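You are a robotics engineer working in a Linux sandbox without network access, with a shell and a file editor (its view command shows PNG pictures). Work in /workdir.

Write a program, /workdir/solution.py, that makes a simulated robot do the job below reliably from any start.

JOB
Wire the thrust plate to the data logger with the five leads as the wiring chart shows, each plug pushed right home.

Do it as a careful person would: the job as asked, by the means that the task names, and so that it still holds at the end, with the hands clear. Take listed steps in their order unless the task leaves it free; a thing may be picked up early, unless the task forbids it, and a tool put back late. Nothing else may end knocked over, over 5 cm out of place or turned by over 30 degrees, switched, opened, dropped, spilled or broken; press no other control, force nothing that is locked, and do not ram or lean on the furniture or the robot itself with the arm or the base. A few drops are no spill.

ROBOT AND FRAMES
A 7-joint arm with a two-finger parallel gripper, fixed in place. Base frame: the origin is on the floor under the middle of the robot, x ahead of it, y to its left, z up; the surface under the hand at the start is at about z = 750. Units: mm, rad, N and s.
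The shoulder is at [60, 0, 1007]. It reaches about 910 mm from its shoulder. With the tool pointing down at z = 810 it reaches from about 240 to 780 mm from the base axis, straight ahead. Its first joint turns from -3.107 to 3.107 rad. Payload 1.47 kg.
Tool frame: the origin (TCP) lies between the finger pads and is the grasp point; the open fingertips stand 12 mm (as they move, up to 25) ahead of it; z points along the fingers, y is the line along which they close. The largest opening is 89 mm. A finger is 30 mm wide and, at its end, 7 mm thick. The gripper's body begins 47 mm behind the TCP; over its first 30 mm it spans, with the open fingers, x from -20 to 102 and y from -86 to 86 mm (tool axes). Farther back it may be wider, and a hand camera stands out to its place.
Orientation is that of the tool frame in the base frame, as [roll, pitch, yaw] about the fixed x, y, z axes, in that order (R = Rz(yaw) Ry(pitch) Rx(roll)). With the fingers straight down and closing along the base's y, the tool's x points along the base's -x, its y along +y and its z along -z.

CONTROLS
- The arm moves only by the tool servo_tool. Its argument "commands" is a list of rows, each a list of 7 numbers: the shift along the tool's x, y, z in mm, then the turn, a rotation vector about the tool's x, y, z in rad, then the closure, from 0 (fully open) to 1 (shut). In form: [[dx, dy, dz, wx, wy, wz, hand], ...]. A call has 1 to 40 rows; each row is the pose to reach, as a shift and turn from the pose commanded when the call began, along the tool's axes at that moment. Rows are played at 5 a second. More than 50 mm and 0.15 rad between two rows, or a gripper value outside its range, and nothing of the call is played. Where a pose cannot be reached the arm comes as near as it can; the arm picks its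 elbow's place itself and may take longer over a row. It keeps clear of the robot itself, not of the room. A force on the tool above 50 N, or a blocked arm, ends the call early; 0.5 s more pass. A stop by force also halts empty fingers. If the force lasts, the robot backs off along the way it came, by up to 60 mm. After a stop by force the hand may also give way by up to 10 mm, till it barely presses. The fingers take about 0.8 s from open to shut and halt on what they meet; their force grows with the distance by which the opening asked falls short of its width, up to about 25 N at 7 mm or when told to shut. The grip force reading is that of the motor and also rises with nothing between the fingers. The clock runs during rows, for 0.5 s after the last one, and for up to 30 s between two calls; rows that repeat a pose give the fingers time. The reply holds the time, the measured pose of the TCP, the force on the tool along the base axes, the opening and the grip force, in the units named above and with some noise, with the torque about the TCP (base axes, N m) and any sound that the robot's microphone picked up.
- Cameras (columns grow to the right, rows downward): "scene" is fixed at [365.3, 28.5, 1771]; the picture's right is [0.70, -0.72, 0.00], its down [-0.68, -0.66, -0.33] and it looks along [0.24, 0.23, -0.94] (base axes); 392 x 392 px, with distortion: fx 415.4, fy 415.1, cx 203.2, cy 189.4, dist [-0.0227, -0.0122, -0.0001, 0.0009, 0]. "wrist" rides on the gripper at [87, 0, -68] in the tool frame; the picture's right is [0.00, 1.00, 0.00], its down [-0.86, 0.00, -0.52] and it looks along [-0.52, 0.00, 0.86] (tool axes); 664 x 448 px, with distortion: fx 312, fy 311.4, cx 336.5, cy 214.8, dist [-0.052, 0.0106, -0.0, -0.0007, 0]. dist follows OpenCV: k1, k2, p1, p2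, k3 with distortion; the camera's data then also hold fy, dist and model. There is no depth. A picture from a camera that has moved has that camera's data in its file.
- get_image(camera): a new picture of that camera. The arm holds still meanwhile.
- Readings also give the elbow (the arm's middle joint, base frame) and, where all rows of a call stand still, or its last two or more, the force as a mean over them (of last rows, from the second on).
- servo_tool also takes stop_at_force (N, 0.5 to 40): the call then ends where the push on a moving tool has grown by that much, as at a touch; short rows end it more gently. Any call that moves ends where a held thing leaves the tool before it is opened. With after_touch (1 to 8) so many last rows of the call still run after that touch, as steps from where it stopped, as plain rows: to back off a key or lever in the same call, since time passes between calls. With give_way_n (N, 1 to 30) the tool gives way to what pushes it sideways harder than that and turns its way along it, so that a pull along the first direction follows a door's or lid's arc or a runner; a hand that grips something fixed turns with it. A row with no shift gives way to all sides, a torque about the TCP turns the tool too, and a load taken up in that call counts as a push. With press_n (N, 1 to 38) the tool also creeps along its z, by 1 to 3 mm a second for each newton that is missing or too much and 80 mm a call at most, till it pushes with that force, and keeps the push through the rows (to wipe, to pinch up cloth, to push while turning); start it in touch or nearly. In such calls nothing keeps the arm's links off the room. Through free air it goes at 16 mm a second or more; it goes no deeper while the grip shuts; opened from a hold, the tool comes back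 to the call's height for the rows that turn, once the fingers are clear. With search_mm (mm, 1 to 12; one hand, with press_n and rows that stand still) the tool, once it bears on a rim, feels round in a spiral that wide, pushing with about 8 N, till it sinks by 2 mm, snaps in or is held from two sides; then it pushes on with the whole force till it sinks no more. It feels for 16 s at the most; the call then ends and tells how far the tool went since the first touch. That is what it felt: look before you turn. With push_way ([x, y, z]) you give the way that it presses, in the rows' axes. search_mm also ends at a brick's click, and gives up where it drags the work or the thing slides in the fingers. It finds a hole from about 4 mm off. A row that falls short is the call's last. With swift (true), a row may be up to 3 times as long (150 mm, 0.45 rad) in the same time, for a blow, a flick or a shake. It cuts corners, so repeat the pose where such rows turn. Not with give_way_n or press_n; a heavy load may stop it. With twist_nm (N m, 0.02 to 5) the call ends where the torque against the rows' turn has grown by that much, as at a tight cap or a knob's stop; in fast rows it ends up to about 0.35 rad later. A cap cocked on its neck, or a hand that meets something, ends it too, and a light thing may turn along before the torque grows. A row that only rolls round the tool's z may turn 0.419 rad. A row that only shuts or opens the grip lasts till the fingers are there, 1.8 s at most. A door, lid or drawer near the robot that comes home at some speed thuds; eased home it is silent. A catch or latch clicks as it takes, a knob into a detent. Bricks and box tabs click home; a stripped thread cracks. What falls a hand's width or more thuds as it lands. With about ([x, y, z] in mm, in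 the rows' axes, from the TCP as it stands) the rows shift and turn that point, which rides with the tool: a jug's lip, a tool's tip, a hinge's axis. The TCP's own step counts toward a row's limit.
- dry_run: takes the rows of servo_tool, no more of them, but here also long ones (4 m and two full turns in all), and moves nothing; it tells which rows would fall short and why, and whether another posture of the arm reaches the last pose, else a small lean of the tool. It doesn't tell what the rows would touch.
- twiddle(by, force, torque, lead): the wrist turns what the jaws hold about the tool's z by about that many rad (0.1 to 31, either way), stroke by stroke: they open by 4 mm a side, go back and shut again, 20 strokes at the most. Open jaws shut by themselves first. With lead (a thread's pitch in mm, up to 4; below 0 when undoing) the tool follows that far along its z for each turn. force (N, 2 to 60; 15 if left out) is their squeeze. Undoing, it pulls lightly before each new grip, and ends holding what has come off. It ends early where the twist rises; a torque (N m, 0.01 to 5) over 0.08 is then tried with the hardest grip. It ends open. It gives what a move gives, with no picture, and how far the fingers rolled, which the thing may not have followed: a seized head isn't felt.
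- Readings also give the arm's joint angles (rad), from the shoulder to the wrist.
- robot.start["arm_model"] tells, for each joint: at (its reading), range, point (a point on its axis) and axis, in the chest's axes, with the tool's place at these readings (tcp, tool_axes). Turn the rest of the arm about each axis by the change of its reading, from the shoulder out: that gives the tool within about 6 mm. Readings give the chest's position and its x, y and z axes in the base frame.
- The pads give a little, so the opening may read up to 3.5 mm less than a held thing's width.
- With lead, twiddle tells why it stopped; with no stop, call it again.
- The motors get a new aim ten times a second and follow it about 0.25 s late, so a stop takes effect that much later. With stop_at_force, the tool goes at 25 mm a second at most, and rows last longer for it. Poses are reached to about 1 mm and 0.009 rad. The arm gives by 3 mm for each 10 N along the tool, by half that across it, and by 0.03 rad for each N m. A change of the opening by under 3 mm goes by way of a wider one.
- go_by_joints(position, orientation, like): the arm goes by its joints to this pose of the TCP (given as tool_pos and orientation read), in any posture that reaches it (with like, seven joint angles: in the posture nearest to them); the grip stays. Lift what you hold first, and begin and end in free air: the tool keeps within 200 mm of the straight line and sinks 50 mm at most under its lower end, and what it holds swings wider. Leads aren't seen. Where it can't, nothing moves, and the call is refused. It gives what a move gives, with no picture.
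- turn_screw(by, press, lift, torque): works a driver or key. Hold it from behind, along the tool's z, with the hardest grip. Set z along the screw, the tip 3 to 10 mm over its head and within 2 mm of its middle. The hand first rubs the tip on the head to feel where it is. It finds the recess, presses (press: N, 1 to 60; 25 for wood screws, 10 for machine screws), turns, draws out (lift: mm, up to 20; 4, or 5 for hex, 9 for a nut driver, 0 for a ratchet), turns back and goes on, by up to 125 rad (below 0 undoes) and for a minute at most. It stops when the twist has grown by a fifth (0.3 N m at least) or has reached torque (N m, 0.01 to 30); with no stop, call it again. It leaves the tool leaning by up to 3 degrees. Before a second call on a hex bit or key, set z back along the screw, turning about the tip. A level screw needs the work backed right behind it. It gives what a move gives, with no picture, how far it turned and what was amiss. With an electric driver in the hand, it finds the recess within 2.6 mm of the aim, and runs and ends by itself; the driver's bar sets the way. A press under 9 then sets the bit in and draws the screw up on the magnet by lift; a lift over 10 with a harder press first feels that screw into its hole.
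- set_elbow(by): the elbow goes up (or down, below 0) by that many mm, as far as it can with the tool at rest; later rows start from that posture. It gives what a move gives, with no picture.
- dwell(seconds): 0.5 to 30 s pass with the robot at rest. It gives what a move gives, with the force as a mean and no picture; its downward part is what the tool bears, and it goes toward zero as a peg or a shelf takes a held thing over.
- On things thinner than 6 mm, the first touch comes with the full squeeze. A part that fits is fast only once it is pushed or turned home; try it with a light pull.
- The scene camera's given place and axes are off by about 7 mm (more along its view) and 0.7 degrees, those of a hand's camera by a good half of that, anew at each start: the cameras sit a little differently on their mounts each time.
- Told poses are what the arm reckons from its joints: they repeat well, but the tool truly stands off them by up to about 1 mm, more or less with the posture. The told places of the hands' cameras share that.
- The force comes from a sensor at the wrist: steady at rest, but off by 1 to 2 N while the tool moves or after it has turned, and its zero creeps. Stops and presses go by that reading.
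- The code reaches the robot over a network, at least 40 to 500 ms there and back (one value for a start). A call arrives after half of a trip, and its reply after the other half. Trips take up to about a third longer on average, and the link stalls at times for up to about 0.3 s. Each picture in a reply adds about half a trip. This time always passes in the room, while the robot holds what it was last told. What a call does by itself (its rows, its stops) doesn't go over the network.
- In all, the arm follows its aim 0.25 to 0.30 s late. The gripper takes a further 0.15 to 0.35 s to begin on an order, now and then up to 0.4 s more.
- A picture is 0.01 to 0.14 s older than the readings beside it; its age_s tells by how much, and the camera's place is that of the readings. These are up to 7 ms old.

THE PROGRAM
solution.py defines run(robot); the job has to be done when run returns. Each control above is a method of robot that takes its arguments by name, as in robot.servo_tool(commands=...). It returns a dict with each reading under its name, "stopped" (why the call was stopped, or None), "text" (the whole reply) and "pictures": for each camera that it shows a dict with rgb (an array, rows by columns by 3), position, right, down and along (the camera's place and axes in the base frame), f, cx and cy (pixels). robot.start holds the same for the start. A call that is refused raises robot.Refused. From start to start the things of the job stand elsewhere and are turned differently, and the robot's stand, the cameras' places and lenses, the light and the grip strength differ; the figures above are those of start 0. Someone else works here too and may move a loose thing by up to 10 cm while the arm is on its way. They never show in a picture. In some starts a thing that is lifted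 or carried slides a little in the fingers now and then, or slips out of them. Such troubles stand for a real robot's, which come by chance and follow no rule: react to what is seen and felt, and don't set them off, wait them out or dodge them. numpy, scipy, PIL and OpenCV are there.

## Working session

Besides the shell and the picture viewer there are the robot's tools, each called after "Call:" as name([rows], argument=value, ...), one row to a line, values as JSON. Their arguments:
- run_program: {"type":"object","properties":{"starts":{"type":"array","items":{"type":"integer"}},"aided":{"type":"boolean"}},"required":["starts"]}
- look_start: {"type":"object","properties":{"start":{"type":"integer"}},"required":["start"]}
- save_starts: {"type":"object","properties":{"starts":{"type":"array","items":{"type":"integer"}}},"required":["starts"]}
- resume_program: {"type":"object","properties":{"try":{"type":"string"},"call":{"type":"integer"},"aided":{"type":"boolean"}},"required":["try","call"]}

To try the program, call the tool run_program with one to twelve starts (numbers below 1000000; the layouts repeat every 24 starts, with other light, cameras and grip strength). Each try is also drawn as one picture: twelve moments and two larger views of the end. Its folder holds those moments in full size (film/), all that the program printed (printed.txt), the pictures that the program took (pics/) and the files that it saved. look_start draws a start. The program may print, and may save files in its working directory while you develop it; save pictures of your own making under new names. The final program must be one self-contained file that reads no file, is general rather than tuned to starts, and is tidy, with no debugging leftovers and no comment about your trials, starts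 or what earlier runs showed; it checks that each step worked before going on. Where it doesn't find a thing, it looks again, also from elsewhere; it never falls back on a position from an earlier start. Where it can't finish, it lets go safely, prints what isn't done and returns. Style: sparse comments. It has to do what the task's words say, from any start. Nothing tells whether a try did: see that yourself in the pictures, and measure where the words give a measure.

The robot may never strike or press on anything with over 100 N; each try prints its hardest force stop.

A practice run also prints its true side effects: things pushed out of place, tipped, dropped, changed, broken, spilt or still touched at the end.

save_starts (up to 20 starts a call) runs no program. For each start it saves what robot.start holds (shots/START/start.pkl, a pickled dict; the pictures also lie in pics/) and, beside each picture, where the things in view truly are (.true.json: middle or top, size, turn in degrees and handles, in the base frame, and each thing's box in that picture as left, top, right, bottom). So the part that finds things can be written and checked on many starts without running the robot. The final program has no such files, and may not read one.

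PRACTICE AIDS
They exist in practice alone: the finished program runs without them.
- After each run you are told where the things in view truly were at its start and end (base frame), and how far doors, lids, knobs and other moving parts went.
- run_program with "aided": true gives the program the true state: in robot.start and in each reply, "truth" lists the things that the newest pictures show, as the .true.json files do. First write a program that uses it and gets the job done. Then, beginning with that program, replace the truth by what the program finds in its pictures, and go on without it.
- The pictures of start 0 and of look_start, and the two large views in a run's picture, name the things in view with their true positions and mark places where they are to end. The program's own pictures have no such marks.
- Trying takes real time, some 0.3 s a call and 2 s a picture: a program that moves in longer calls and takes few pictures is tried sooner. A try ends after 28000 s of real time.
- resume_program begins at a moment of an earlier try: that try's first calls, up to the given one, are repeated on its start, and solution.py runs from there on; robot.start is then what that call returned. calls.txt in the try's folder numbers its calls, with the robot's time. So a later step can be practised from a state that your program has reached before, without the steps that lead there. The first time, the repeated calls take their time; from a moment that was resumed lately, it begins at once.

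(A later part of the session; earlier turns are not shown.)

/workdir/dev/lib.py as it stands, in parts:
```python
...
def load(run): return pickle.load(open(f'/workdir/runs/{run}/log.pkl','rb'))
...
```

```bash
cd /workdir && cat src/g_job.py
```

```text
# The job

class Loose:
    """A plug on the table, the view that showed it, its socket and the ways to get at it."""

    def __init__(self, plug, view, key=None):
        self.plug, self.view, self.key = plug, view, key
        self.partner = self.grasp = self.pinch = None
        self.neighbours = []

    @property
    def stuck(self):
        return not self.grasp and not self.pinch


class Job:
    """Sockets and their plugs go by the key (colour, side)."""
    CARRY = TABLE + 58

    def __init__(self, robot):
        self.arm = Arm(robot)
        self.bench = self.mount = self.overview = None
        self.wiring, self.homes, self.spans = {}, {}, Counter()
        self.tried, self.fast, self.gaps, self.loose = set(), set(), {}, []
        self.attempts, self.misses, self.tows = Counter(), Counter(), Counter()

    def survey(self):
        """Find the units, read the chart and fit the camera's mount."""
        arm = self.arm
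        for x, y in ((420, 230), (340, 230), (420, 20), (420, 420), (500, 230), (380, -200)):
            arm.jump(Pose([x, y, TABLE + 370], np.pi))
            pictures = [arm.picture()]
            units = find_units(View(pictures[0]))
            if len(units) == 2:
                break
        else:
            return 'the thrust plate and the data logger were not found'
        bench = Bench(units)
        for depth, side, pitch in ((40, 0, .88), (90, 0, 1.), (20, -90, .88), (20, 90, .88), (0, 0, .65)):
            arm.move(Pose(bench.point(depth, side, TABLE + 360), bench.yaw + np.pi, -pitch))
            wiring = read_chart(View(arm.picture()))
            if wiring:
                break
        else:
            return 'the wiring chart could not be read'
        for further in (0, 25, 50):
            for depth, side, *angles in ((100, 130, np.pi, -.3), (100, -130, np.pi, -.3), (130, -40, np.pi / 2, .3, -.4)):
                arm.move(Pose(bench.point(depth + further, side, TABLE + 170), bench.yaw + angles[0], *angles[1:]))
                pictures.append(arm.picture())
            self.mount, fitted, sound = calibrate(pictures, units)
            if sound:
                break
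        self.bench = Bench(fitted)
        for colour, side in product(wiring, fitted):
            unit = fitted[side]
            self.homes[colour, side] = Plug(colour, unit.socket(wiring[colour][side]) - unit.inward * PLUG_LENGTH / 2,
                                            unit.yaw)
        self.wiring = wiring
        return None

    def look(self):
        return TableView(self.arm.picture(), self.mount, self.bench)

    def rise(self):
        if self.arm.pose.at[2] < TABLE + 110:
            self.arm.move(self.arm.pose.at_level(TABLE + 125), step=25.)

    def overlook(self, depth, side, height):
        pose = Pose([0, 0, 0], self.bench.yaw, .35).carrying(CAMERA, self.bench.point(depth, side, TABLE + height))
        self.rise()
        if not self.arm.move(pose, opening=OPENING) or self.arm.swivelled():
            self.arm.jump(pose)
        return self.look()

    def look_at(self, at, yaw):
        """A view from straight above a place on the table."""
        eye = np.r_[at[:2], TABLE + 220] - self.bench.inward * np.clip(30 - self.bench.depth(at), 0, 30)
        yaw = self.arm.within_turn(at, yaw)
        poses = [Pose(at, yaw, pitch).carrying(CAMERA, eye - back * heading(yaw) + pitch * 20 * UP)
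                 for back in (0, 30) for pitch in (.2, .4, .6)]
        self.arm.move(next((pose for pose in poses if self.arm.stretch(pose) < -8), poses[-1]), opening=OPENING)
        return self.look()

    def in_a_socket(self, item):
        seen = item.view.at_height(item.view.project(item.plug.at + 2 * UP), SOCKET_LEVEL + 2)
        return any(key[0] == item.plug.colour and np.linalg.norm(seen - self.homes[key].at) < 15 + gap
                   for key, gap in self.gaps.items())

    def empty_sockets(self, colour):
        return [(colour, side) for side in (1, -1) if (colour, side) not in self.gaps]

    def measure_gaps(self, view):
        """How far each plug seen in its socket stands out beyond those that clicked home."""
        gaps = {key: view.gap(self.homes[key]) for key in self.tried}
        gaps = {key: gap for key, gap in gaps.items() if gap is not None}
        level = np.median([gap for key, gap in gaps.items() if key in self.fast] or [0])
        return {key: gap - level for key, gap in gaps.items()}

    def take_stock(self):
        """Look until every plug is seen in its socket or on the table."""
        self.gaps, sighted, views = {}, [], []
        for place in ((115, 15, 440), (100, 170, 330), (100, -140, 330), (190, 0, 400), (70, 0, 300)):
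            views.append(self.overlook(*place))
            self.gaps = {**self.measure_gaps(views[-1]), **self.gaps}
            self.loose = []
            for colour in filter(self.empty_sockets, self.wiring):
                sighted += [Loose(plug, views[-1]) for plug in views[-1].plugs(colour)]
                ends = []
                for item in sorted(sighted, key=lambda item: -item.plug.score):
                    if (item.plug.colour == colour and not self.in_a_socket(item)
                            and all(np.linalg.norm(item.plug.at - end.plug.at) > 22 for end in ends)):
                        ends.append(item)
                self.loose += ends[:len(self.empty_sockets(colour))]
            if len(self.gaps) + sum(item.plug.score > .8 for item in self.loose) == len(self.homes):
                break
        for key in self.fast - set(self.gaps):
            doubtful = [item for item in self.loose if item.plug.colour == key[0] and item.plug.score <= .8]
            if sum(item.plug.colour == key[0] for item in self.loose) - len(doubtful) < len(self.empty_sockets(key[0])):
                self.gaps[key] = 0.
                self.loose = [item for item in self.loose if item not in doubtful]
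        self.fast &= set(self.gaps)
        self.overview = views[0]

    def undone(self):
        return [key for key in self.homes if key not in self.fast or self.gaps[key] > 3.2]

    def assess(self, item):
        """Work out a lying plug's socket and how the plug can be taken or moved."""
        plug = item.plug
        others = [other for other in self.loose if other is not item]
        item.partner = next((other for other in others if other.plug.colour == plug.colour), None)
        item.neighbours = [other.plug for other in others] + [self.homes[key] for key in self.gaps]
        span = plug.at - (item.partner.plug.at if item.partner else self.bench.middle)
        item.key = self.empty_sockets(plug.colour)[0 if span @ self.bench.left > 0 else -1]
        if item.partner:
            self.spans[plug.colour] = max(self.spans[plug.colour], np.linalg.norm(span))
        if self.misses[item.key] < 2:
            item.grasp = self.plan(item, item.view, plug)
        if not item.grasp and self.misses[item.key] < 4:
            item.pinch = plan_pinch(self.arm, item.view, self.bench, plug, item.neighbours)

    def plan(self, item, view, plug):
        if self.attempts[item.key] < 4 and covered(view, plug, [self.homes[key] for key in self.gaps]):
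            return None
        return plan_grasp(self.arm, view, self.bench, plug, self.homes[item.key], item.neighbours,
                          3 + self.attempts[item.key])

    def shading(self, item):
        """How much the plug, once in its socket, would hang over the plugs that still lie about."""
        home = self.homes[item.key]
        return sum(np.exp(-((other.plug.at - home.at) @ home.across / 50) ** 2)
                   * np.interp(self.bench.depth(other.plug.at), [70, 190], [8, 0])
                   for other in self.loose if other is not item)

    def option(self, item):
        """What to do about a lying plug, and how late: those by the units go first, before others hang over them."""
        cost = self.bench.depth(item.plug.at) / 25 + 3 * (abs(self.attempts[item.key] - 1) - 1)
        if item.grasp:
            far_end_in = (item.key[0], -item.key[1]) in self.gaps
            urgent = item.partner and item.partner.stuck and self.bench.depth(item.partner.plug.at) < 110
            return (cost + self.shading(item) * item.grasp.upright + min(item.grasp.cost, 6) / 2 - 2 * far_end_in
                    - 10 * bool(urgent)), self.connect
        if item.pinch:
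            return cost + 4, self.drag
        return (cost + 30, self.haul) if self.can_haul(item.key) else (cost + 40, self.connect)

    def can_haul(self, key):
        return key not in self.gaps and (key[0], -key[1]) in self.gaps and self.tows[key[0]] < 3

    def next_step(self):
        """Do the most fitting thing next; tells whether there was any."""
        for key in self.undone():
            if key in self.gaps and self.attempts[key] < PATIENCE:
                self.attempts[key] += 3
                self.push_again(key)
                return True
        for item in self.loose:
            self.assess(item)
        unseen = [key for key in self.homes if self.can_haul(key) and all(item.key != key for item in self.loose)]
        options = ([(*self.option(item), item) for item in self.loose]
                   + [(np.inf, self.haul, Loose(self.homes[key], None, key)) for key in unseen])
        options = [option for option in options if self.attempts[option[2].key] < PATIENCE]
        if not options:
            return False
        _, action, item = min(options, key=lambda option: option[0])
        say('  CHOOSE', item.key, action.__name__, item.plug.at, np.degrees(item.plug.yaw).round(), 'of', [(o[2].key, round(o[0], 1)) for o in sorted(options, key=lambda o: o[0])[:4]])
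        moved = action(item)
        self.attempts[item.key] += 1
        self.misses[item.key] = 0 if moved else self.misses[item.key] + 1
        return True

    def connect(self, item):
        """Take a lying plug to its socket, or else to where it can be taken squarely; tells whether it was caught."""
        view = self.look_at(item.plug.at, item.plug.yaw)
        plug = next((plug for plug in view.plugs(item.key[0]) if np.linalg.norm(plug.at - item.plug.at) < 20), None)
        grasp = plug and self.plan(item, view, plug)
        say('NOTE unseen') if not plug else say('  PLUG', plug.at, np.degrees(plug.yaw).round(1), round(plug.score, 2), grasp and (np.degrees(grasp.pose.angles), grasp.opening, grasp.nose, round(grasp.cost, 1)))
        if not grasp or not self.take(grasp):
            return False
        self.lift(grasp)
        if grasp.upright and item.partner and item.partner.stuck:
            self.tow(grasp, item.partner)
        if not (grasp.upright and self.insert(grasp, item.key)):
            self.put_down(grasp, item.key, plug, item.neighbours)
        return True

    def holding(self):
        return PLUG_HEIGHT - 2 < self.arm.width < PLUG_WIDTH + 3

    def descend(self, pose, opening):
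        if not self.arm.move(pose.at_level(TABLE + 120), opening=opening):
            return False
        self.arm.move(pose, step=5., stop_at_force=5)
        return self.arm.near(pose, 3.5, .06)

    def take(self, grasp):
        arm = self.arm
        if not self.descend(grasp.pose, grasp.opening):
            return False
        arm.grip(0)
        if not self.holding():
            arm.grip(grasp.opening)
            return False
        self.dev_grasp = grasp  # DEV
        grasp.nose = (grasp.pose.at + grasp.pose.axes @ grasp.nose - arm.pose.at) @ arm.pose.axes * [1, 0, 1]
        return True

    def lift(self, grasp):
        pose = self.arm.pose
        level = self.CARRY - (pose.axes @ grasp.nose)[2]
        out = self.bench.inward * np.clip(60 - self.bench.depth(pose.at), 0, 45) * (self.bench.distance(pose.at) < 60)
        self.arm.move(pose.moved(12 * UP), pose.moved(-out).at_level(level), step=20.)
        self.arm.picture()  # DEV

    def tow(self, grasp, item):
        """Draw a lying plug out of its corner by pulling on the held end of its lead."""
        if not self.holding():
            return
        bench, plug, way = self.bench, item.plug, -item.key[1]
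        span = max(self.spans[plug.colour], 350) + 130 + 40 * self.tows[plug.colour]
        side = bench.side(plug.at) + way * np.sqrt(max(span ** 2 - (195 - bench.depth(plug.at)) ** 2, 0))
        place = bench.point(195, np.clip(side, -360, 400), self.CARRY)
        yaw = np.arctan2(place[1] - plug.at[1], place[0] - plug.at[0])
        pose = grasp.placing(Plug(plug.colour, place, yaw))
        self.tows[plug.colour] += 1
        self.misses[item.key] = 0
        if self.arm.move(pose.moved(-160 * heading(yaw)), step=25.):
            self.arm.move(pose, step=5., stop_at_force=6)

    def insert(self, grasp, key):
        """Carry the held plug to its socket, push it home and let go; tells whether that worked."""
        arm, home = self.arm, self.homes[key]
        aim = (0, 0, 0, -3, 3)[self.attempts[key] % 5] * UP
        ready = grasp.placing(home).moved(aim - home.along * (TIP_LENGTH + 8))
        above = ready.moved((self.CARRY - SOCKET_LEVEL) * UP - 22 * home.along)
        if not (self.holding() and arm.move(above, step=25.)):
            return False
        arm.picture()  # DEV
        if (self.holding() and arm.move(ready, step=15.) and self.holding()
                and (self.push_home(key, search_mm=5) or self.wedged(grasp, key))):
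            self.let_go()
            return True
        arm.move(arm.pose.moved(-15 * home.along), above, step=10.)
        return False

    def push_home(self, key, **options):
        """Push the held plug into its socket; only its click tells that it is home."""
        self.tried.add(key)
        if self.arm.push(self.homes[key].along, 18, **options):
            self.fast.add(key)
        say('  PUSH', key, 'off', self.arm.pose.at - self.dev_grasp.placing(self.homes[key]).at, 'snap' if key in self.fast else None)
        return key in self.fast

    def wedged(self, grasp, key):
        """Whether a plug that didn't click sits tight enough in its socket to be let go and taken afresh."""
        arm, home = self.arm, self.homes[key]
        if not self.holding() or (grasp.placing(home).at - arm.pose.at) @ home.along > 7:
            return False
        arm.move(arm.pose.moved(-home.along))
        if not (arm.play(arm.path([arm.pose.moved(-7 * home.along)], .7), stop_at_force=4)['stopped'] and self.holding()):
            return False
        self.push_home(key)
        return True

    def let_go(self):
        self.arm.grip(OPENING)
        back = self.arm.pose.moved(-30 * self.arm.pose.axes[:, 2])
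        self.arm.move(back, back.at_level(TABLE + 125), step=20.)

    def take_from_socket(self, key):
        home = self.homes[key]
        plug = Plug(home.colour, home.at - home.along * max(self.gaps[key] - 1, 0), home.yaw)
        poses = [straddle(plug, home.yaw, pitch, 0, plug.at[2] - 4).moved(-2 * home.along) for pitch in (.17, .3, .45, .6)]
        grasp = Grasp(next((pose for pose in poses if self.arm.stretch(pose) < -12), poses[-1]), OPENING, plug)
        if self.take(grasp):
            return grasp
        if self.arm.near(grasp.pose, 3.5, .06):  # the fingers closed on nothing
            self.tried.discard(key)
            self.fast.discard(key)
        return None

    def unplug(self, grasp, key):
        self.fast.discard(key)
        self.arm.move(self.arm.pose.moved(-25 * self.homes[key].along), step=2.5)
        self.lift(grasp)

    def plug_back(self, grasp, key):
        """Insert a plug that was pulled out, or else lay it before its socket."""
        home = self.homes[key]
        if not self.insert(grasp, key):
            place = Plug(home.colour, self.bench.point(75, self.bench.side(home.at), PLUG_LEVEL), home.yaw)
            others = [item.plug for item in self.loose] + [self.homes[other] for other in self.gaps if other != key]
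            self.put_down(grasp, key, place, others)

    def push_again(self, key):
        """Take hold of a plug that may sit short of home and push it."""
        self.fast.discard(key)
        grasp = self.take_from_socket(key)
        if grasp and self.push_home(key, search_mm=5):
            self.let_go()
        elif grasp:
            self.unplug(grasp, key)
            self.plug_back(grasp, key)

    def haul(self, item):
        """Free a plug that can't be seen or got at: unplug the lead's other end, tow with it, plug it in again."""
        key = item.key[0], -item.key[1]
        grasp = self.take_from_socket(key)
        if grasp:
            self.unplug(grasp, key)
            self.tow(grasp, item)
            self.plug_back(grasp, key)
        return bool(grasp)

    def put_down(self, grasp, key, near, neighbours):
        """Lay a held plug on a free place of the table and open."""
        if self.holding():
            pose = grasp.placing(free_place(self.arm, self.overview, self.bench, near, grasp, self.homes[key], neighbours))
            pose = Pose(pose.at, self.arm.within_turn(pose.at, pose.angles[0]), *pose.angles[1:])
            self.arm.move(pose.moved((self.CARRY - PLUG_LEVEL) * UP), step=25.)
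            self.arm.move(self.arm.pose.at_level(pose.at[2] + .5), step=5., stop_at_force=3)
        self.arm.grip(grasp.opening)

    def drag(self, item):
        """Draw a plug that can't be taken to another place by its cable; tells whether the cable was caught."""
        arm, pose = self.arm, item.pinch
        along, across = pose.axes[:, 0], pose.axes[:, 1]
        view = self.look_at(pose.at, pose.angles[0])
        stripe = soft_inside(np.abs(grid(10, 7, .5)[1]) - 2, 2.)
        score, at = view.match(view.maps[item.key[0]], stripe, pose.at_level(TABLE + 3).at, along, across, 7, .5)
        say('  PINCH', pose.at, np.degrees(pose.angles), 'stripe', round(score, 2), at)
        pose = pose.moved(across * ((at - pose.at) @ across))
        if score < .5 or not self.descend(pose, PINCH_OPENING):
            return False
        arm.grip(0)
        caught = 1 < arm.width < 9
        say('NOTE cable w%.1f' % arm.width)
        if caught:
            goal = plan_pull(arm, self.overview, self.bench, item.plug, pose, item.neighbours)
            arm.move(arm.pose.moved(8 * UP), goal.moved(8 * UP), goal.moved(4 * UP), step=5., stop_at_force=6)
        arm.grip(PINCH_OPENING)
        return caught

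    def finish(self):
        """Let go and move the hand clear."""
        if self.arm.opening == 0:
            self.arm.move(self.arm.pose.at_level(TABLE + 30), step=5., stop_at_force=4)
            self.arm.grip(OPENING)
        self.rise()


def run(robot):
    job = Job(robot)
    try:
        trouble = job.survey()
        if trouble:
            print(f'Not done: nothing is wired, as {trouble}.')
            return
        job.take_stock()
        while job.undone() and job.next_step():
            job.take_stock()
            say('  STOCK', {k: round(g, 1) for k, g in job.gaps.items()}, [(i.plug.colour, round(i.plug.score, 2)) for i in job.loose])
    except robot.Refused as refusal:
        print('Stopped early:', refusal)
    finally:
        job.finish()
    for colour, side in job.undone():
        print(f'Not done: the {colour} plug is not home in socket {SOCKET_NAMES[side][job.wiring[colour][side]]}.')
```

```bash
cd /workdir && cat src/b_sockets.py src/d_plugs.py; cat dev/wrap.py; cat dev/build.sh; cat dev/lib.py
```

```text
# Sockets

def bezel_pattern(round_hole, step):
    u, v = grid(17, 14, step)
    outer = np.maximum(np.abs(u) - 13, np.abs(v) - 12)
    hole = np.hypot(u, v) - 3.1 if round_hole else np.maximum(np.abs(u) - 6.6, np.abs(v) - 4.8)
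    return soft_inside(np.maximum(outer, -hole), 2.5)


def match_socket(view, centre, yaw, round_hole, reach, step):
    return view.match(view.grey, bezel_pattern(round_hole, step), centre, heading(yaw + np.pi / 2), UP, reach, step)


class Unit:
    """A box with five sockets in a row; number 0 is the round one, side tells where the others lie."""

    def __init__(self, origin, yaw, side):
        self.origin, self.yaw, self.side = np.array(origin, float), yaw, side
        self.inward, self.left = heading(yaw), heading(yaw + np.pi / 2)

    def socket(self, number):
        return self.origin + self.left * self.side * SOCKET_PITCH * number

    def distance(self, points):
        """How far points are from the box, and on the thrust plate from its raised top."""
        middle = self.socket(2)
        local = (np.asarray(points) - [*middle[:2], TABLE]) @ np.array([self.inward, self.left, UP]).T
        blocks = [(0, 143, 69)] + [(36, 150, 96)] * (self.side > 0)
        return np.min([box_distance(local - [front + 100, 0, 0], (100, half, top)) for front, half, top in blocks], 0)


def find_units(view):
    """The units whose socket rows show in the view, by side (+1 thrust plate, -1 data logger)."""
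    soft = cv2.GaussianBlur(view.grey, (0, 0), 1.)
    dark = cv2.GaussianBlur(cv2.morphologyEx(soft, cv2.MORPH_BLACKHAT, np.ones((9, 25), np.uint8)), (0, 0), 1.2)
    spots = []
    for pixel in peaks(dark, 7, 18):
        centre = view.at_height(pixel, SOCKET_LEVEL)
        if np.linalg.norm(centre - view.at) < 700:
            score, place = max((match_socket(view, centre, 0., shape, 3, 1.) for shape in (0, 1)), key=lambda m: m[0])
            place = view.at_height(view.project(place), SOCKET_LEVEL)
            if score > .55 and all(np.linalg.norm(place - s) > 10 for s in spots):
                spots.append(place)
    best = {}
    for a in spots:
        for b in spots:
            gap = b - a
            steps = round(gap[1] / SOCKET_PITCH)
            if not 1 <= steps <= 4 or abs(np.linalg.norm(gap) / steps - SOCKET_PITCH) > 3:
                continue
            yaw = np.arctan2(gap[1], gap[0]) - np.pi / 2
            scores = {(k, shape): match_socket(view, a + gap * k / steps, yaw, shape, 3, 1.)[0]
                      for k in range(steps - 4, 5) for shape in (0, 1)}
            for first in range(steps - 4, 1):
                for side, end in ((1, first), (-1, first + 4)):
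                    row = [scores[k, int(k == end)] for k in range(first, first + 5)]
                    other = [scores[k, int(k != end)] for k in range(first, first + 5)]
                    if (np.greater(row, other).all() and min(row) > .55
                            and np.mean(row) > best.get(side, (.7,))[0]):
                        best[side] = np.mean(row), Unit(a + gap * end / steps, yaw, side)
    return {side: unit for side, (_, unit) in best.items()}


def sight_sockets(view, units, reach):
    seen = []
    for side, unit in units.items():
        for number in range(5):
            centre = unit.socket(number)
            ray = centre - view.at
            if ray @ unit.inward > .33 * np.linalg.norm(ray):
                score, place = match_socket(view, centre, unit.yaw, number == 0, reach, .5)
                if score > .78:
                    seen.append((side, number, view.project(place)))
    return seen


def calibrate(pictures, units):
    """Fit the camera's mount and the units' poses to the sockets in several pictures."""
    sides = sorted(units)

    def unpack(x):
        return x[:6], {s: Unit([*x[7 + 3 * k:9 + 3 * k], x[6]], x[9 + 3 * k], s) for k, s in enumerate(sides)}

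    def misses(x, sightings):
        mount, units = unpack(x)
        out = [mount[:3] / 12, mount[3:] / .02, [(x[6] - SOCKET_LEVEL) * .7]]
        for picture, seen in zip(pictures, sightings):
            if seen:
                pixels = View(picture, mount).project([units[s].socket(n) for s, n, _ in seen])
                out.append((pixels - [p for _, _, p in seen]).ravel())
        return np.concatenate(out)

    x = np.r_[np.zeros(6), SOCKET_LEVEL, np.ravel([[*units[s].origin[:2], units[s].yaw] for s in sides])]
    for reach in (16, 8, 3):
        sightings = [sight_sockets(View(p, x[:6]), units, reach) for p in pictures]
        fit = least_squares(misses, x, loss='soft_l1', x_scale='jac', args=(sightings,))
        x = fit.x
        mount, units = unpack(x)
    sound = sum(len(seen) >= 3 for seen in sightings) >= 4 and np.sqrt(np.mean(fit.fun[7:] ** 2)) < .6
    return mount, units, sound


class Bench:
    """The two units; depth counts from their faces towards the robot, side to the left of the gap between them."""

    def __init__(self, units):
        self.units = units
        self.middle = (units[1].origin + units[-1].origin) / 2
        self.yaw = (units[1].yaw + units[-1].yaw) / 2
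        self.inward, self.left = heading(self.yaw), heading(self.yaw + np.pi / 2)

    def depth(self, points):
        return (self.middle - points) @ self.inward

    def side(self, points):
        return (points - self.middle) @ self.left

    def point(self, depth, side, z):
        return np.r_[(self.middle - depth * self.inward + side * self.left)[:2], z]

    def distance(self, points):
        return np.minimum(*(unit.distance(points) for unit in self.units.values()))


# Plugs and cables

@lru_cache
def plug_pattern(step, front):
    """A plug's body and neck from above, from 33 mm behind the body's middle to front."""
    u, v = grid((front + 33) / 2, 15, step)
    u = u + (front - 33) / 2
    body = np.maximum(np.abs(u) - PLUG_LENGTH / 2, np.abs(v) - PLUG_WIDTH / 2)
    tail = np.maximum(u, np.abs(v) - np.interp(u, [-26, -25, -14], [2., 2.8, 4.2]))
    return soft_inside(np.minimum(body, tail), 2.5)


class Plug:
    """The middle of a plug's body and the way its tip points."""

    def __init__(self, colour, at, yaw, score=1.):
        self.colour, self.at, self.yaw, self.score = colour, np.array(at, float), wrap(yaw), score
        self.along, self.across = heading(yaw), heading(yaw + np.pi / 2)

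    def distance(self, points):
        """How far points are from the plug and from the space under it."""
        local = (np.asarray(points) - self.at) @ np.array([self.along, self.across, UP]).T
        local[..., 2] = np.maximum(local[..., 2], 0)
        return np.minimum(box_distance(local, (PLUG_LENGTH / 2, PLUG_WIDTH / 2, PLUG_HEIGHT / 2)),
                          box_distance(local, (26, 5, 4.5)))


class TableView(View):
    """A view of the table in front of the units, with a map of each lead's colour."""

    def __init__(self, picture, mount, bench):
        super().__init__(picture, mount)
        height, width = self.grey.shape
        corners = np.dstack(np.meshgrid(np.arange(.5, width, 2), np.arange(.5, height, 2)))
        ground = self.at_height(corners, TABLE)
        depth, side = bench.depth(ground), np.abs(bench.side(ground))
        free = (bench.distance(ground) > 0) & (depth > -90) & (depth < 350)
        self.free, top = (cv2.resize(mask.astype(np.uint8), (width, height)) > 0
                          for mask in (free, free & (depth > 10) & (depth < 220) & (side < 340)))
        top &= self.grey > 60
        light = self.rgb / np.median(self.rgb[top if top.any() else self.grey > 0], 0).astype(np.float32)
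        tint, level = chroma(light), light.mean(2)
        strength, lit = np.linalg.norm(tint, axis=2), np.clip(light.max(2) * 6 - 1.5, 0, 1)
        self.maps = {}
        for colour, rgb in TINTS.items():
            ideal = chroma(rgb)
            share = tint @ ideal / np.linalg.norm(ideal)
            off = np.sqrt(np.maximum(strength ** 2 - share ** 2, 0))
            self.maps[colour] = np.clip((share - off) / np.linalg.norm(ideal) * (1 + 1.2 * level) - .2, 0, 1) * lit
        self.scale = self.K[0, 0] / (self.at[2] - TABLE)
        self.plain = (self.free & (strength < .045) & (level > .4)).astype(np.float32)
        size = (int(45 * self.scale) | 1,) * 2
        total, weight = (cv2.blur(cv2.blur(image, size), size) + .01 for image in (level * self.plain, self.plain))
        self.maps['white'] = np.clip((light.min(2) * weight / total - 1.02) / .28, 0, 1)

    def share(self, plug):
        return float(self.sample(self.maps[plug.colour], patch(plug.at, plug.along, plug.across, 11, 6, 1.)).mean())

    def others(self, colour, points):
        """Whether leads of other colours show at a 2-D array of points."""
        return np.any([self.sample(image, points) > (.75 if name == 'white' else .5)
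                       for name, image in self.maps.items() if name != colour], 0) & self.on_table(points)

    def on_table(self, points):
        return self.sample(self.free.astype(np.uint8), points) > 0

    def fit(self, colour, image, at, yaws, reach, step, front=21):
        back = (33 - front) / 2
        fits = [self.match(image, plug_pattern(step, front), at - back * heading(yaw), heading(yaw),
                           heading(yaw + np.pi / 2), reach, step) for yaw in yaws]
        scores = [score for score, _ in fits]
        k = int(np.argmax(scores))
        yaw = np.interp(vertex(scores, k), range(len(yaws)), yaws)
        return Plug(colour, fits[k][1] + back * heading(yaws[k]), yaw, scores[k])

    def trace(self, plug, length):
        """Points 5 mm apart along the plug's cable, and how well the cable shows at each."""
        at, yaw = plug.at - 25 * plug.along, plug.yaw + np.pi
        points, values = [], []
        for _ in range(int(length / 5)):
            at[2] = max(at[2] - .7, TABLE + 2)
            turns = np.linspace(-.6, .6, 25)
            rays = at + np.array([heading(yaw + t) for t in turns])[:, None] * np.arange(2, 13.)[:, None]
            seen = self.sample(self.maps[plug.colour], rays).mean(1)
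            k = np.argmax(ndimage.gaussian_filter1d(seen, 1.5) - .25 * turns ** 2)
            yaw += turns[k]
            at = at + 5 * heading(yaw)
            points.append(at.copy())
            values.append(seen[k])
        return np.array(points), np.array(values)

    def plugs(self, colour):
        """What looks like a plug of this colour lying on the table, the likeliest first."""
        image = self.maps[colour] * self.free
        blobs = cv2.GaussianBlur(image, (0, 0), 5 * self.scale) - cv2.GaussianBlur(image, (0, 0), 16 * self.scale)
        found = []
        for pixel in peaks(blobs, int(20 * self.scale) | 1, .22)[:12]:
            at = self.at_height(pixel, PLUG_LEVEL + 2)
            if self.sample(self.plain, patch(at, heading(0), heading(np.pi / 2), 32, 32, 2.)).mean() < .2:
                continue
            rough = self.fit(colour, image, at, np.arange(24) * np.pi / 12, 9, 1.5)
            if rough.score > .55:
                ways = [self.fit(colour, image, rough.at, yaw + np.linspace(-.24, .24, 9), 3, .75)
                        for yaw in (rough.yaw, rough.yaw + np.pi)]
                plug = max(ways, key=lambda way: way.score + .25 * self.trace(way, 25)[1].mean())
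                if plug.score > (.75 if colour == 'white' else .66) and self.share(plug) > .4:
                    plug.at[2] = PLUG_LEVEL
                    found.append(plug)
        found.sort(key=lambda plug: -plug.score)
        return [plug for k, plug in enumerate(found)
                if all(np.linalg.norm(plug.at - other.at) > 16 for other in found[:k])]

    def gap(self, home):
        """How far short of home a plug sits in its socket; None if none shows there."""
        plug = self.fit(home.colour, self.maps[home.colour], home.at - 4 * home.along,
                        home.yaw + np.linspace(-.12, .12, 5), 11.25, .75, 19)
        shift = home.at - plug.at
        if plug.score > .65 and abs(shift @ home.across) < 6 and -6.5 < shift @ home.along < 13:
            return float(shift @ home.along)
        return None


# ---- development wrapper
import pickle, time, traceback
np.set_printoptions(precision=1, suppress=True, linewidth=200)
LOG = open('log.txt', 'w')
def say(*a):
    print(*a, file=LOG, flush=True)
KNOWN = {'stopped', 'text', 'time', 'tool_pos', 'orientation', 'contact_force', 'torque', 'gripper_width', 'gripper_force', 'joint angles', 'elbow', "joints allow a turn about the tool's z of", 'chest position', 'chest axes', 'truth', 'pictures', 'mean force', 'taken'}
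class Spy:
    def __init__(s, robot):
        s._r = robot; s.start = robot.start; s.Refused = robot.Refused; s.log = []; s.n = 0; s.last = robot.start; s.truth = robot.start.get('truth')
    def __getattr__(s, name):
        f = getattr(s._r, name)
        def call(**kw):
            import sys
            who = '>'.join([fr.name for fr in traceback.extract_stack()[:-1] if fr.filename == traceback.extract_stack()[-1].filename and fr.name not in ('play', 'call', 'run', '_run', '<listcomp>', 'next_step', 'look', 'picture')][-2:])
            s.n += 1
            try:
                r = f(**kw)
            except s.Refused as e:
                say(s.n, who, name, 'REFUSED', e); raise
            if name == 'get_image':
                r['pose'] = {k: v for k, v in s.last.items() if k != 'pictures'}; r['tag'] = '%d %s' % (s.n, who.split('>')[-1]); s.log.append(r); s.truth = r.get('truth')
                say(s.n, who, 'PIC', len(s.log) - 1)
            elif name == 'dry_run':
                say(s.n, who, 'DRY', r['text'])
            else:
                s.last = r
                y, ro, p = Rotation.from_matrix(Rotation.from_euler('xyz', r['orientation']).as_matrix() @ FINGERS_DOWN).as_euler('ZXY', degrees=True)
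                say(s.n, who, 't', r['time'], np.array(r['tool_pos']), np.array([y, -p, ro]), 'F', np.array(r['contact_force']), 'w', r['gripper_width'], 'q', np.round(r['joint angles'], 1), r['stopped'] or '', {k: v for k, v in r.items() if k not in KNOWN} or '')
            return r
        return call
_run = run
def run(robot):
    spy = Spy(robot)
    try:
        _run(spy)
    except Exception:
        say(traceback.format_exc()); print(traceback.format_exc()[-600:])
    finally:
        say('CPU', time.process_time())
        pickle.dump(spy.log, open('log.pkl', 'wb'))
#!/bin/sh
# build.sh dev | final
cd /workdir
if [ "$1" = final ]; then cat src/*.py | grep -v "^ *say(" | grep -v "  # DEV$" > solution.py; else cat src/*.py dev/wrap.py > solution.py; fi
cd /tmp && python3 -c "import sys; sys.dont_write_bytecode=True; sys.path.insert(0,'/workdir'); import solution" && wc -l /workdir/solution.py; date
import pickle,glob,os,sys,numpy as np,cv2
G={'say':lambda *a:None}
exec(compile(''.join(open(f).read() for f in sorted(glob.glob('/workdir/src/*.py'))),'src','exec'),G)
globals().update({k:v for k,v in G.items() if not k.startswith('__')})
np.set_printoptions(precision=1,suppress=True,linewidth=200)
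def load(run): return pickle.load(open(f'/workdir/runs/{run}/log.pkl','rb'))
def runname(s): return ('004' if s<12 else '010')+f'_start{s}'
def pic(l): return l['pictures']['wrist']
def true_plugs(log):
    T={}
    for l in log:
        for t in l['truth']:
            if t['name'].endswith('plug'): T[t['name'].split()[0],round(t['centre'][1]/20)]=t
    out=[]
    for (c,_),t in T.items():
        if not any(c==o[0] and np.linalg.norm(o[1]-t['centre'])<5 for o in out): out.append((c,np.array(t['centre']),wrap(np.radians(t['yaw'])-np.pi/2)))
    return out
def calib(s):
    return pickle.load(open('/workdir/dev/calib.pkl','rb'))[s]
def mkunits(u): return {s:Unit(*v) for s,v in u.items()}
def setup(run):
    """log, mount, bench, homes of a job run"""
    log=load(run); f=f'/workdir/runs/{run}/cal.pkl'
    if not os.path.exists(f):
        P=[pic(l) for l in log if 'survey' in l['tag']]; P=[P[0]]+P[-3:]
        m,U,ok=calibrate(P,find_units(View(P[0]))); pickle.dump((m,{k:(u.origin,u.yaw,u.side) for k,u in U.items()}),open(f,'wb'))
    m,U=pickle.load(open(f,'rb')); U=mkunits(U); W={'red': {1: 4, -1: 2}, 'yellow': {1: 3, -1: 1}, 'blue': {1: 2, -1: 4}, 'green': {1: 1, -1: 3}, 'white': {1: 0, -1: 0}}
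    return log,m,Bench(U),{(c,s):Plug(c,U[s].socket(W[c][s])-U[s].inward*14.5,U[s].yaw) for c in W for s in U}
```

```bash
cd /workdir && cat dev/x_shed.py; cat dev/pv.py; cat dev/sum.py; cat dev/show.sh; ls runs | tail -30; ls dev
```

```text
def _run(robot):
    arm = Arm.__new__(Arm); arm.robot, arm.opening = robot, 0
    arm.read(robot.start, -1.)
    pose = arm.pose; back = heading(pose.angles[0])
    arm.picture()
    for up, ret, pitch in ((25, 15, .3), (50, 30, .55), (80, 45, .6)):
        arm.move(Pose(pose.at + up * UP - ret * back, pose.angles[0], pose.angles[1] + pitch, pose.angles[2]), step=15.)
        arm.picture()
    arm.move(pose.moved(50 * UP - 30 * back), step=15.)
    arm.picture()
    arm.move(pose.moved(- 30 * back), step=15.)
    arm.picture()
import pickle,sys,cv2,numpy as np
# pv.py cols scale run:call[:x0,y0,x1,y1] ...
cols,sc=int(sys.argv[1]),float(sys.argv[2]); ims=[]; cache={}
import glob
for a in sys.argv[3:]:
    p=a.split(':'); d=sorted(glob.glob(f'/workdir/runs/*start{p[0]}'))[-1]
    log=cache.setdefault(d,None) or pickle.load(open(d+'/log.pkl','rb')); cache[d]=log
    l=min(log,key=lambda l:abs(int(l['tag'].split()[0])-int(p[1]))); im=np.ascontiguousarray(l['pictures']['wrist']['rgb'][...,::-1])
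    if len(p)>2:
        c=[int(v) for v in p[2].split(',')]; im=im[c[1]:c[3],c[0]:c[2]]
    im=cv2.resize(im,(int(664*sc),int(664*sc*im.shape[0]/im.shape[1])),interpolation=cv2.INTER_CUBIC if 664*sc>im.shape[1] else cv2.INTER_AREA)
    cv2.putText(im,f"{p[0]} {l['tag']}",(3,14),0,.5,(0,255,255),1); ims.append(im)
h=max(i.shape[0] for i in ims); ims=[np.pad(i,((0,h-i.shape[0]),(0,0),(0,0))) for i in ims]
while len(ims)%cols: ims.append(np.zeros_like(ims[0]))
cv2.imwrite('/workdir/view/out.png',np.vstack([np.hstack(ims[i:i+cols]) for i in range(0,len(ims),cols)]))
import sys,re,glob,pickle,numpy as np
from scipy.spatial.transform import Rotation
np.set_printoptions(precision=1,suppress=True,linewidth=200)
# compact story of each run: one token per attempt
for d in sorted(sum([glob.glob(f'/workdir/runs/{a}*') for a in sys.argv[1:]],[])):
    out=[];t=0
    for line in open(d+'/log.txt'):
        m=re.search(r' t ([\d.]+) ',line)
        if m: t=float(m[1])
        n=line.split()[0] if line[0].isdigit() else None
        if n: call=n
        if 'CHOOSE' in line:
            m=re.search(r"\('(\w+)', (-?1)\)",line); out.append('%s%s@%s'%(m[1][0],'+' if m[2]=='1' else '-',call))
        elif 'PLUG' in line and line.rstrip().endswith('None'): out[-1]+=' nograsp'
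        elif 'PUSH' in line:
            o=np.array(re.search(r'off \[(.*?)\]',line)[1].split(),float)
            out[-1]+=('' if 'snap' in line and np.abs(o).max()<3.6 else ' push%s%s'%(o,'snap' if 'snap' in line else 'NO'))
        elif 'forced' in line: pass
        elif 'PINCH' in line: out[-1]+=' PINCH'+('0' if 'None' in line else '')
        elif 'NOTE' in line: out[-1]+=' '+line.split('NOTE')[1].strip()
        elif n:
            w=line.split()[1]
            for key,tag in (('tow>',' TOW'),('put_down>',' PUTDOWN'),('take_from_socket>',' AGAIN'),('unplug>',' UNPLUG'),('roll_over>',' ROLL')):
                if w.startswith(key) and out and not out[-1].endswith(tag): out[-1]+=tag
            if 'out of reach' in line: out[-1:]=[''.join(out[-1:])+' REACH'+n]
            if 'stopped in row' in line and 'push' not in w and not ('put_down' in w and 'force on the tool changed' in line): out.append('[%s %s STOP %s]'%(n,w,re.search(r'stopped in row \d+: (.{0,28})',line)[1]))
            if w.endswith('take>grip') :
                ww=float(re.search(r' w ([\d.]+)',line)[1])
                if not 16<ww<19 and ww<22: out[-1]+=' w%.1f'%ww
            if 'heard' in line and "'snap'" not in line: out[-1]+=' '+re.search(r"'heard': '(.*?)'",line)[1]
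            if 'REFUSED' in line: out.append('[REFUSED %s]'%n)
        if 'Traceback' in line: out.append('CRASH')
    print(d.split('/')[-1],'%ds'%t,' | '.join(out))
#!/bin/sh
# show.sh run from to
awk -v a=$2 -v b=$3 '/^[0-9]/{n=$1} n>=a && n<=b' /workdir/runs/$1/log.txt | sed -E 's/ q \[[^]]*\]//; s/np.float64//g; s/array//g; s/  +/ /g; s/; the commanded pose is now the measured one//; s/ of \[.*//' | grep -v "overlook>move\|look_at>move" | cut -c1-${4:-260}
014_start200
014_start206
014_start207
014_start208
014_start210
014_start215
015_start1
015_start5
016_start5
016_start7
017_start210
017_start217
017_start221
017_start223
017_start228
017_start229
018_start223
019_start233
019_start235
019_start236
019_start237
019_start238
019_start239
019_start243
019_start244
019_start248
019_start254
019_start255
019_start256
020_start239
base.py
build.sh
calib.pkl
cam.py
e1.py
e2.py
e3.py
e4.py
e5.py
exp_base.py
hand.py
ids.py
lg.py
lib.py
m.py
mont.py
pv.py
show.sh
src_014
stats.py
stats2.py
sum.py
t1.py
t10.py
t11.py
t12.py
t13.py
t14.py
t15.py
t16.py
t17.py
t18.py
t2.py
t3.py
t4.py
t5.py
t6.py
t7.py
t8.py
t9.py
wrap.py
x_force.py
x_relax.py
x_roll.py
x_shed.py
```

```bash
cd /workdir && python3 dev/sum.py 019; cat runs/020_start239/log.txt | cut -c1-200; python3 - <<'E'
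import pickle,cv2,numpy as np
log=pickle.load(open('/workdir/runs/020_start239/log.pkl','rb'))
ims=[cv2.resize(np.ascontiguousarray(l['pictures']['wrist']['rgb'][...,::-1]),None,fx=.7,fy=.7) for l in log]
cv2.imwrite('/workdir/view/out.png',np.vstack([np.hstack(ims[:3]),np.hstack(ims[3:])]))
E
```

```text
019_start233 448s w-@13 PUTDOWN | w-@26 | w+@41 PUTDOWN | w+@54 | r-@69 | g+@84 | g-@99 | r+@114 | b-@130 | b+@145 | y-@160 | y+@175
019_start235 355s r-@13 | r+@28 | w+@43 | w-@59 | g+@74 | b+@89 | g-@105 | b-@120 REACH134 | y-@136 | y+@151
019_start236 497s w-@13 | w+@28 PUTDOWN | w+@41 | r-@57 PUTDOWN | r-@70 | g+@85 | r+@100 | g-@116 | b-@131 | b+@147 | y+@163 | y-@179
019_start237 574s w-@13 | w+@28 PUTDOWN | w+@41 | r+@56 PUTDOWN | r-@70 PUTDOWN | r-@84 | r+@99 PUTDOWN | g+@112 | g-@128 | b-@143 | b+@159 | r+@175 push[-1.2  0.3  3.5]NO | [190 insert>wedged STOP the force on the tool change] push[-0.7  0.7  3.7]NO | y-@205 | y+@220
019_start238 541s w+@13 PUTDOWN | w+@27 | g+@43 | r+@59 PUTDOWN | r+@72 | r-@88 | w-@103 PUTDOWN | w-@116 | g-@132 | b+@147 | b-@162 | y+@177 | y-@193
019_start239 996s w+@13 PUTDOWN | w+@26 TOW | r+@44 PINCH cable w2.9 | r+@54 | r-@70 PUTDOWN | r-@83 PINCH | [87 descend>move STOP the force on the tool change] cable w2.9 | g+@93 | b+@109 | g-@125 | r-@149 PINCH | [153 descend>move STOP the force on the tool change] cable w3.6 | b-@168 | r-@192 | [196 descend>move STOP the force on the tool change] | r-@207 | [211 descend>move STOP the force on the tool change] | w-@222 unseen | w-@234 unseen | y+@246 | y-@270 | w-@293 UNPLUG pop UNPLUG TOW | w-@309 | r-@325 UNPLUG pop UNPLUG TOW | r-@341 UNPLUG pop UNPLUG TOW | r-@357 UNPLUG pop UNPLUG TOW | r-@373 PINCH cable w2.9 | [379 drag>move STOP the force on the tool change] | r-@383 PINCH cable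 w2.9 | [389 drag>move STOP the force on the tool change]
019_start243 687s w+@13 | r+@29 PUTDOWN | r+@43 | r-@59 PUTDOWN | r-@73 | w-@93 PINCH | [97 descend>move STOP the force on the tool change] | w-@100 PINCH | [104 descend>move STOP the force on the tool change] cable w4.1 | [106 drag>move STOP the force on the tool change] | w-@110 PINCH | [114 descend>move STOP the force on the tool change] cable w2.9 | [116 drag>move STOP the force on the tool change] | [REFUSED 124] | b-@125 | b+@144 | [REFUSED 164] | y+@165 | y-@187 | [REFUSED 207] | g+@208 | [REFUSED 228] | g-@229 | w-@248 UNPLUG pop UNPLUG TOW | w-@266 PINCH cable w3.1 | [272 drag>move STOP the force on the tool change] | w-@276 unseen | w-@280 unseen | w-@284 PINCH | [288 descend>move STOP the force on the tool change] | w-@291 PINCH | [295 descend>move STOP the force on the tool change] | w-@298 UNPLUG pop UNPLUG TOW
019_start244 477s r+@13 nograsp | r+@17 nograsp | r-@21 TOW | r+@40 PUTDOWN | w+@53 | w-@68 | g+@83 | b-@98 PUTDOWN | b-@111 | g-@126 | b+@141 | r+@156 | y-@172 | y+@187
019_start248 432s w-@13 PUTDOWN | w-@26 | r-@41 | r+@57 PUTDOWN | w+@70 | r+@86 | b+@102 | g-@117 | b-@132 | g+@147 | y-@163 | y+@178
019_start254 430s w+@13 w15.1 | r-@29 PUTDOWN | r-@42 | r+@57 PUTDOWN | r+@70 | w-@86 w15.1 | g+@101 | g-@116 | b+@131 | b-@147 | y-@162 | y+@177
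019_start255 446s w-@15 PUTDOWN | w-@28 | r-@43 PUTDOWN | r-@56 | r+@71 | w+@86 | b+@102 PUTDOWN | b+@116 | b-@132 | g+@148 | g-@164 | y-@179 | y+@194
019_start256 855s w-@13 PUTDOWN | w-@26 | r+@41 PUTDOWN | w+@54 PINCH | [58 descend>move STOP the force on the tool change] | w+@61 PINCH | [65 descend>move STOP the force on the tool change] | w+@68 PINCH | [72 descend>move STOP the force on the tool change] | g+@75 | r-@91 | r+@106 | g-@121 | b-@136 | b+@151 nograsp | b+@155 nograsp | w+@159 PINCH | [163 descend>move STOP the force on the tool change] | y-@166 | y+@181 | b+@196 UNPLUG pop UNPLUG TOW | b+@215 UNPLUG pop UNPLUG TOW | b+@233 | [237 descend>move STOP the force on the tool change] | b+@240 | w+@255 UNPLUG pop UNPLUG TOW | w+@271 PINCH | [275 descend>move STOP the force on the tool change] | w+@279 PINCH | [283 descend>move STOP the force on the tool change] | w+@287 PINCH | [291 descend>move STOP the force on the tool change] | w+@294 UNPLUG pop UNPLUG TOW | w+@310
1  PIC 0
2 move t 199.8 [493.2  47.7 858.2] [-64.5  26.9  14.4] F [-0.1  0.1 -0.5] w 18.0 q [ 0.3 -0.1 -0.1  2.6 -1.   0.5  2.2]  
3  PIC 1
4 move t 201.8 [487.   60.3 882.3] [-64.   41.2  14.8] F [ 0.1  0.3 -0.2] w 18.0 q [ 0.4 -0.1 -0.   2.5 -1.2  0.8  2.5]  
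5  PIC 2
6 move t 203.6 [479.   74.8 911.8] [-64.4  44.1  14.7] F [ 0.   0.2 -0.3] w 18.0 q [ 0.5 -0.1  0.   2.5 -1.1  0.9  2.5]  
7  PIC 3
8 move t 206.0 [487.4  60.4 882.8] [-64.4   9.7  15. ] F [-0.1 -0.1 -0.2] w 18.0 q [ 0.5 -0.2 -0.3  2.6 -0.3  0.4  1.6]  
9  PIC 4
10 move t 208.0 [486.   60.7 832.3] [-64.5   9.7  14.9] F [-0.1  0.1  0.1] w 18.0 q [ 0.5 -0.  -0.3  2.6 -0.4  0.3  1.6]  
11  PIC 5
CPU 1.228718465
```

View /workdir/view/out.png

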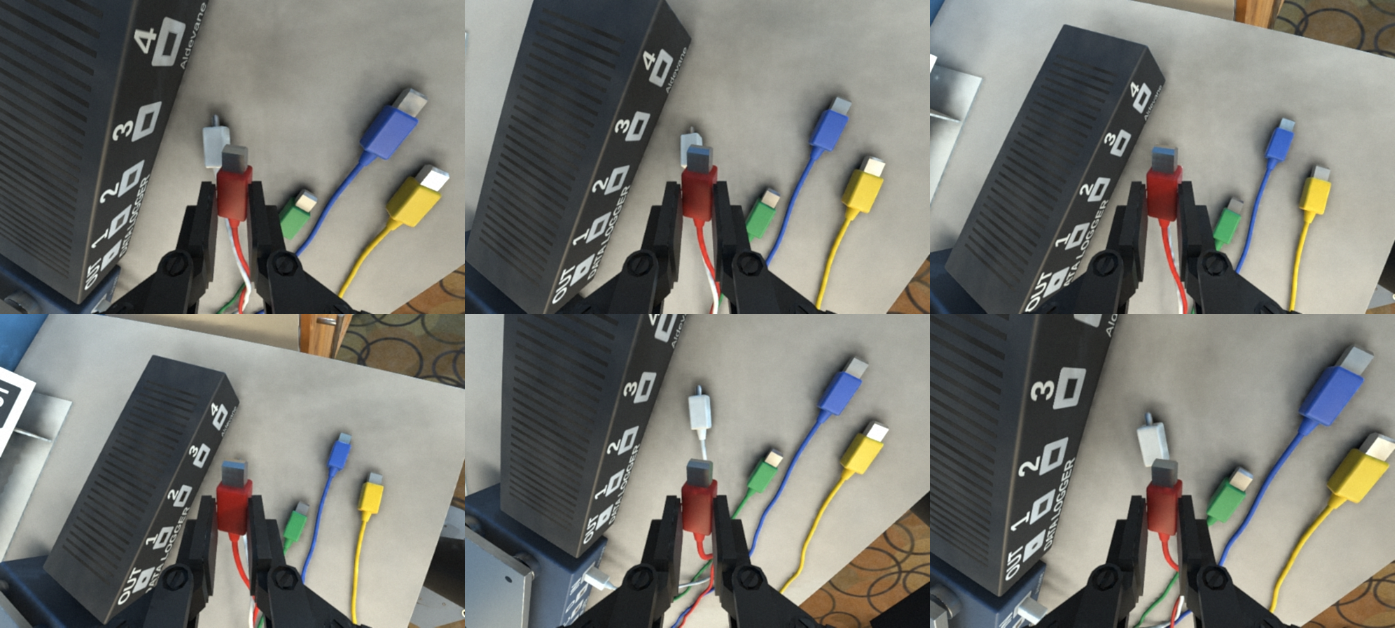

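```bash
cd /workdir && python3 dev/pv.py 3 .75 239:13 243:13 256:13 239:70 243:93 256:54 239:149 243:125 256:75
```

```text
(no output)
```

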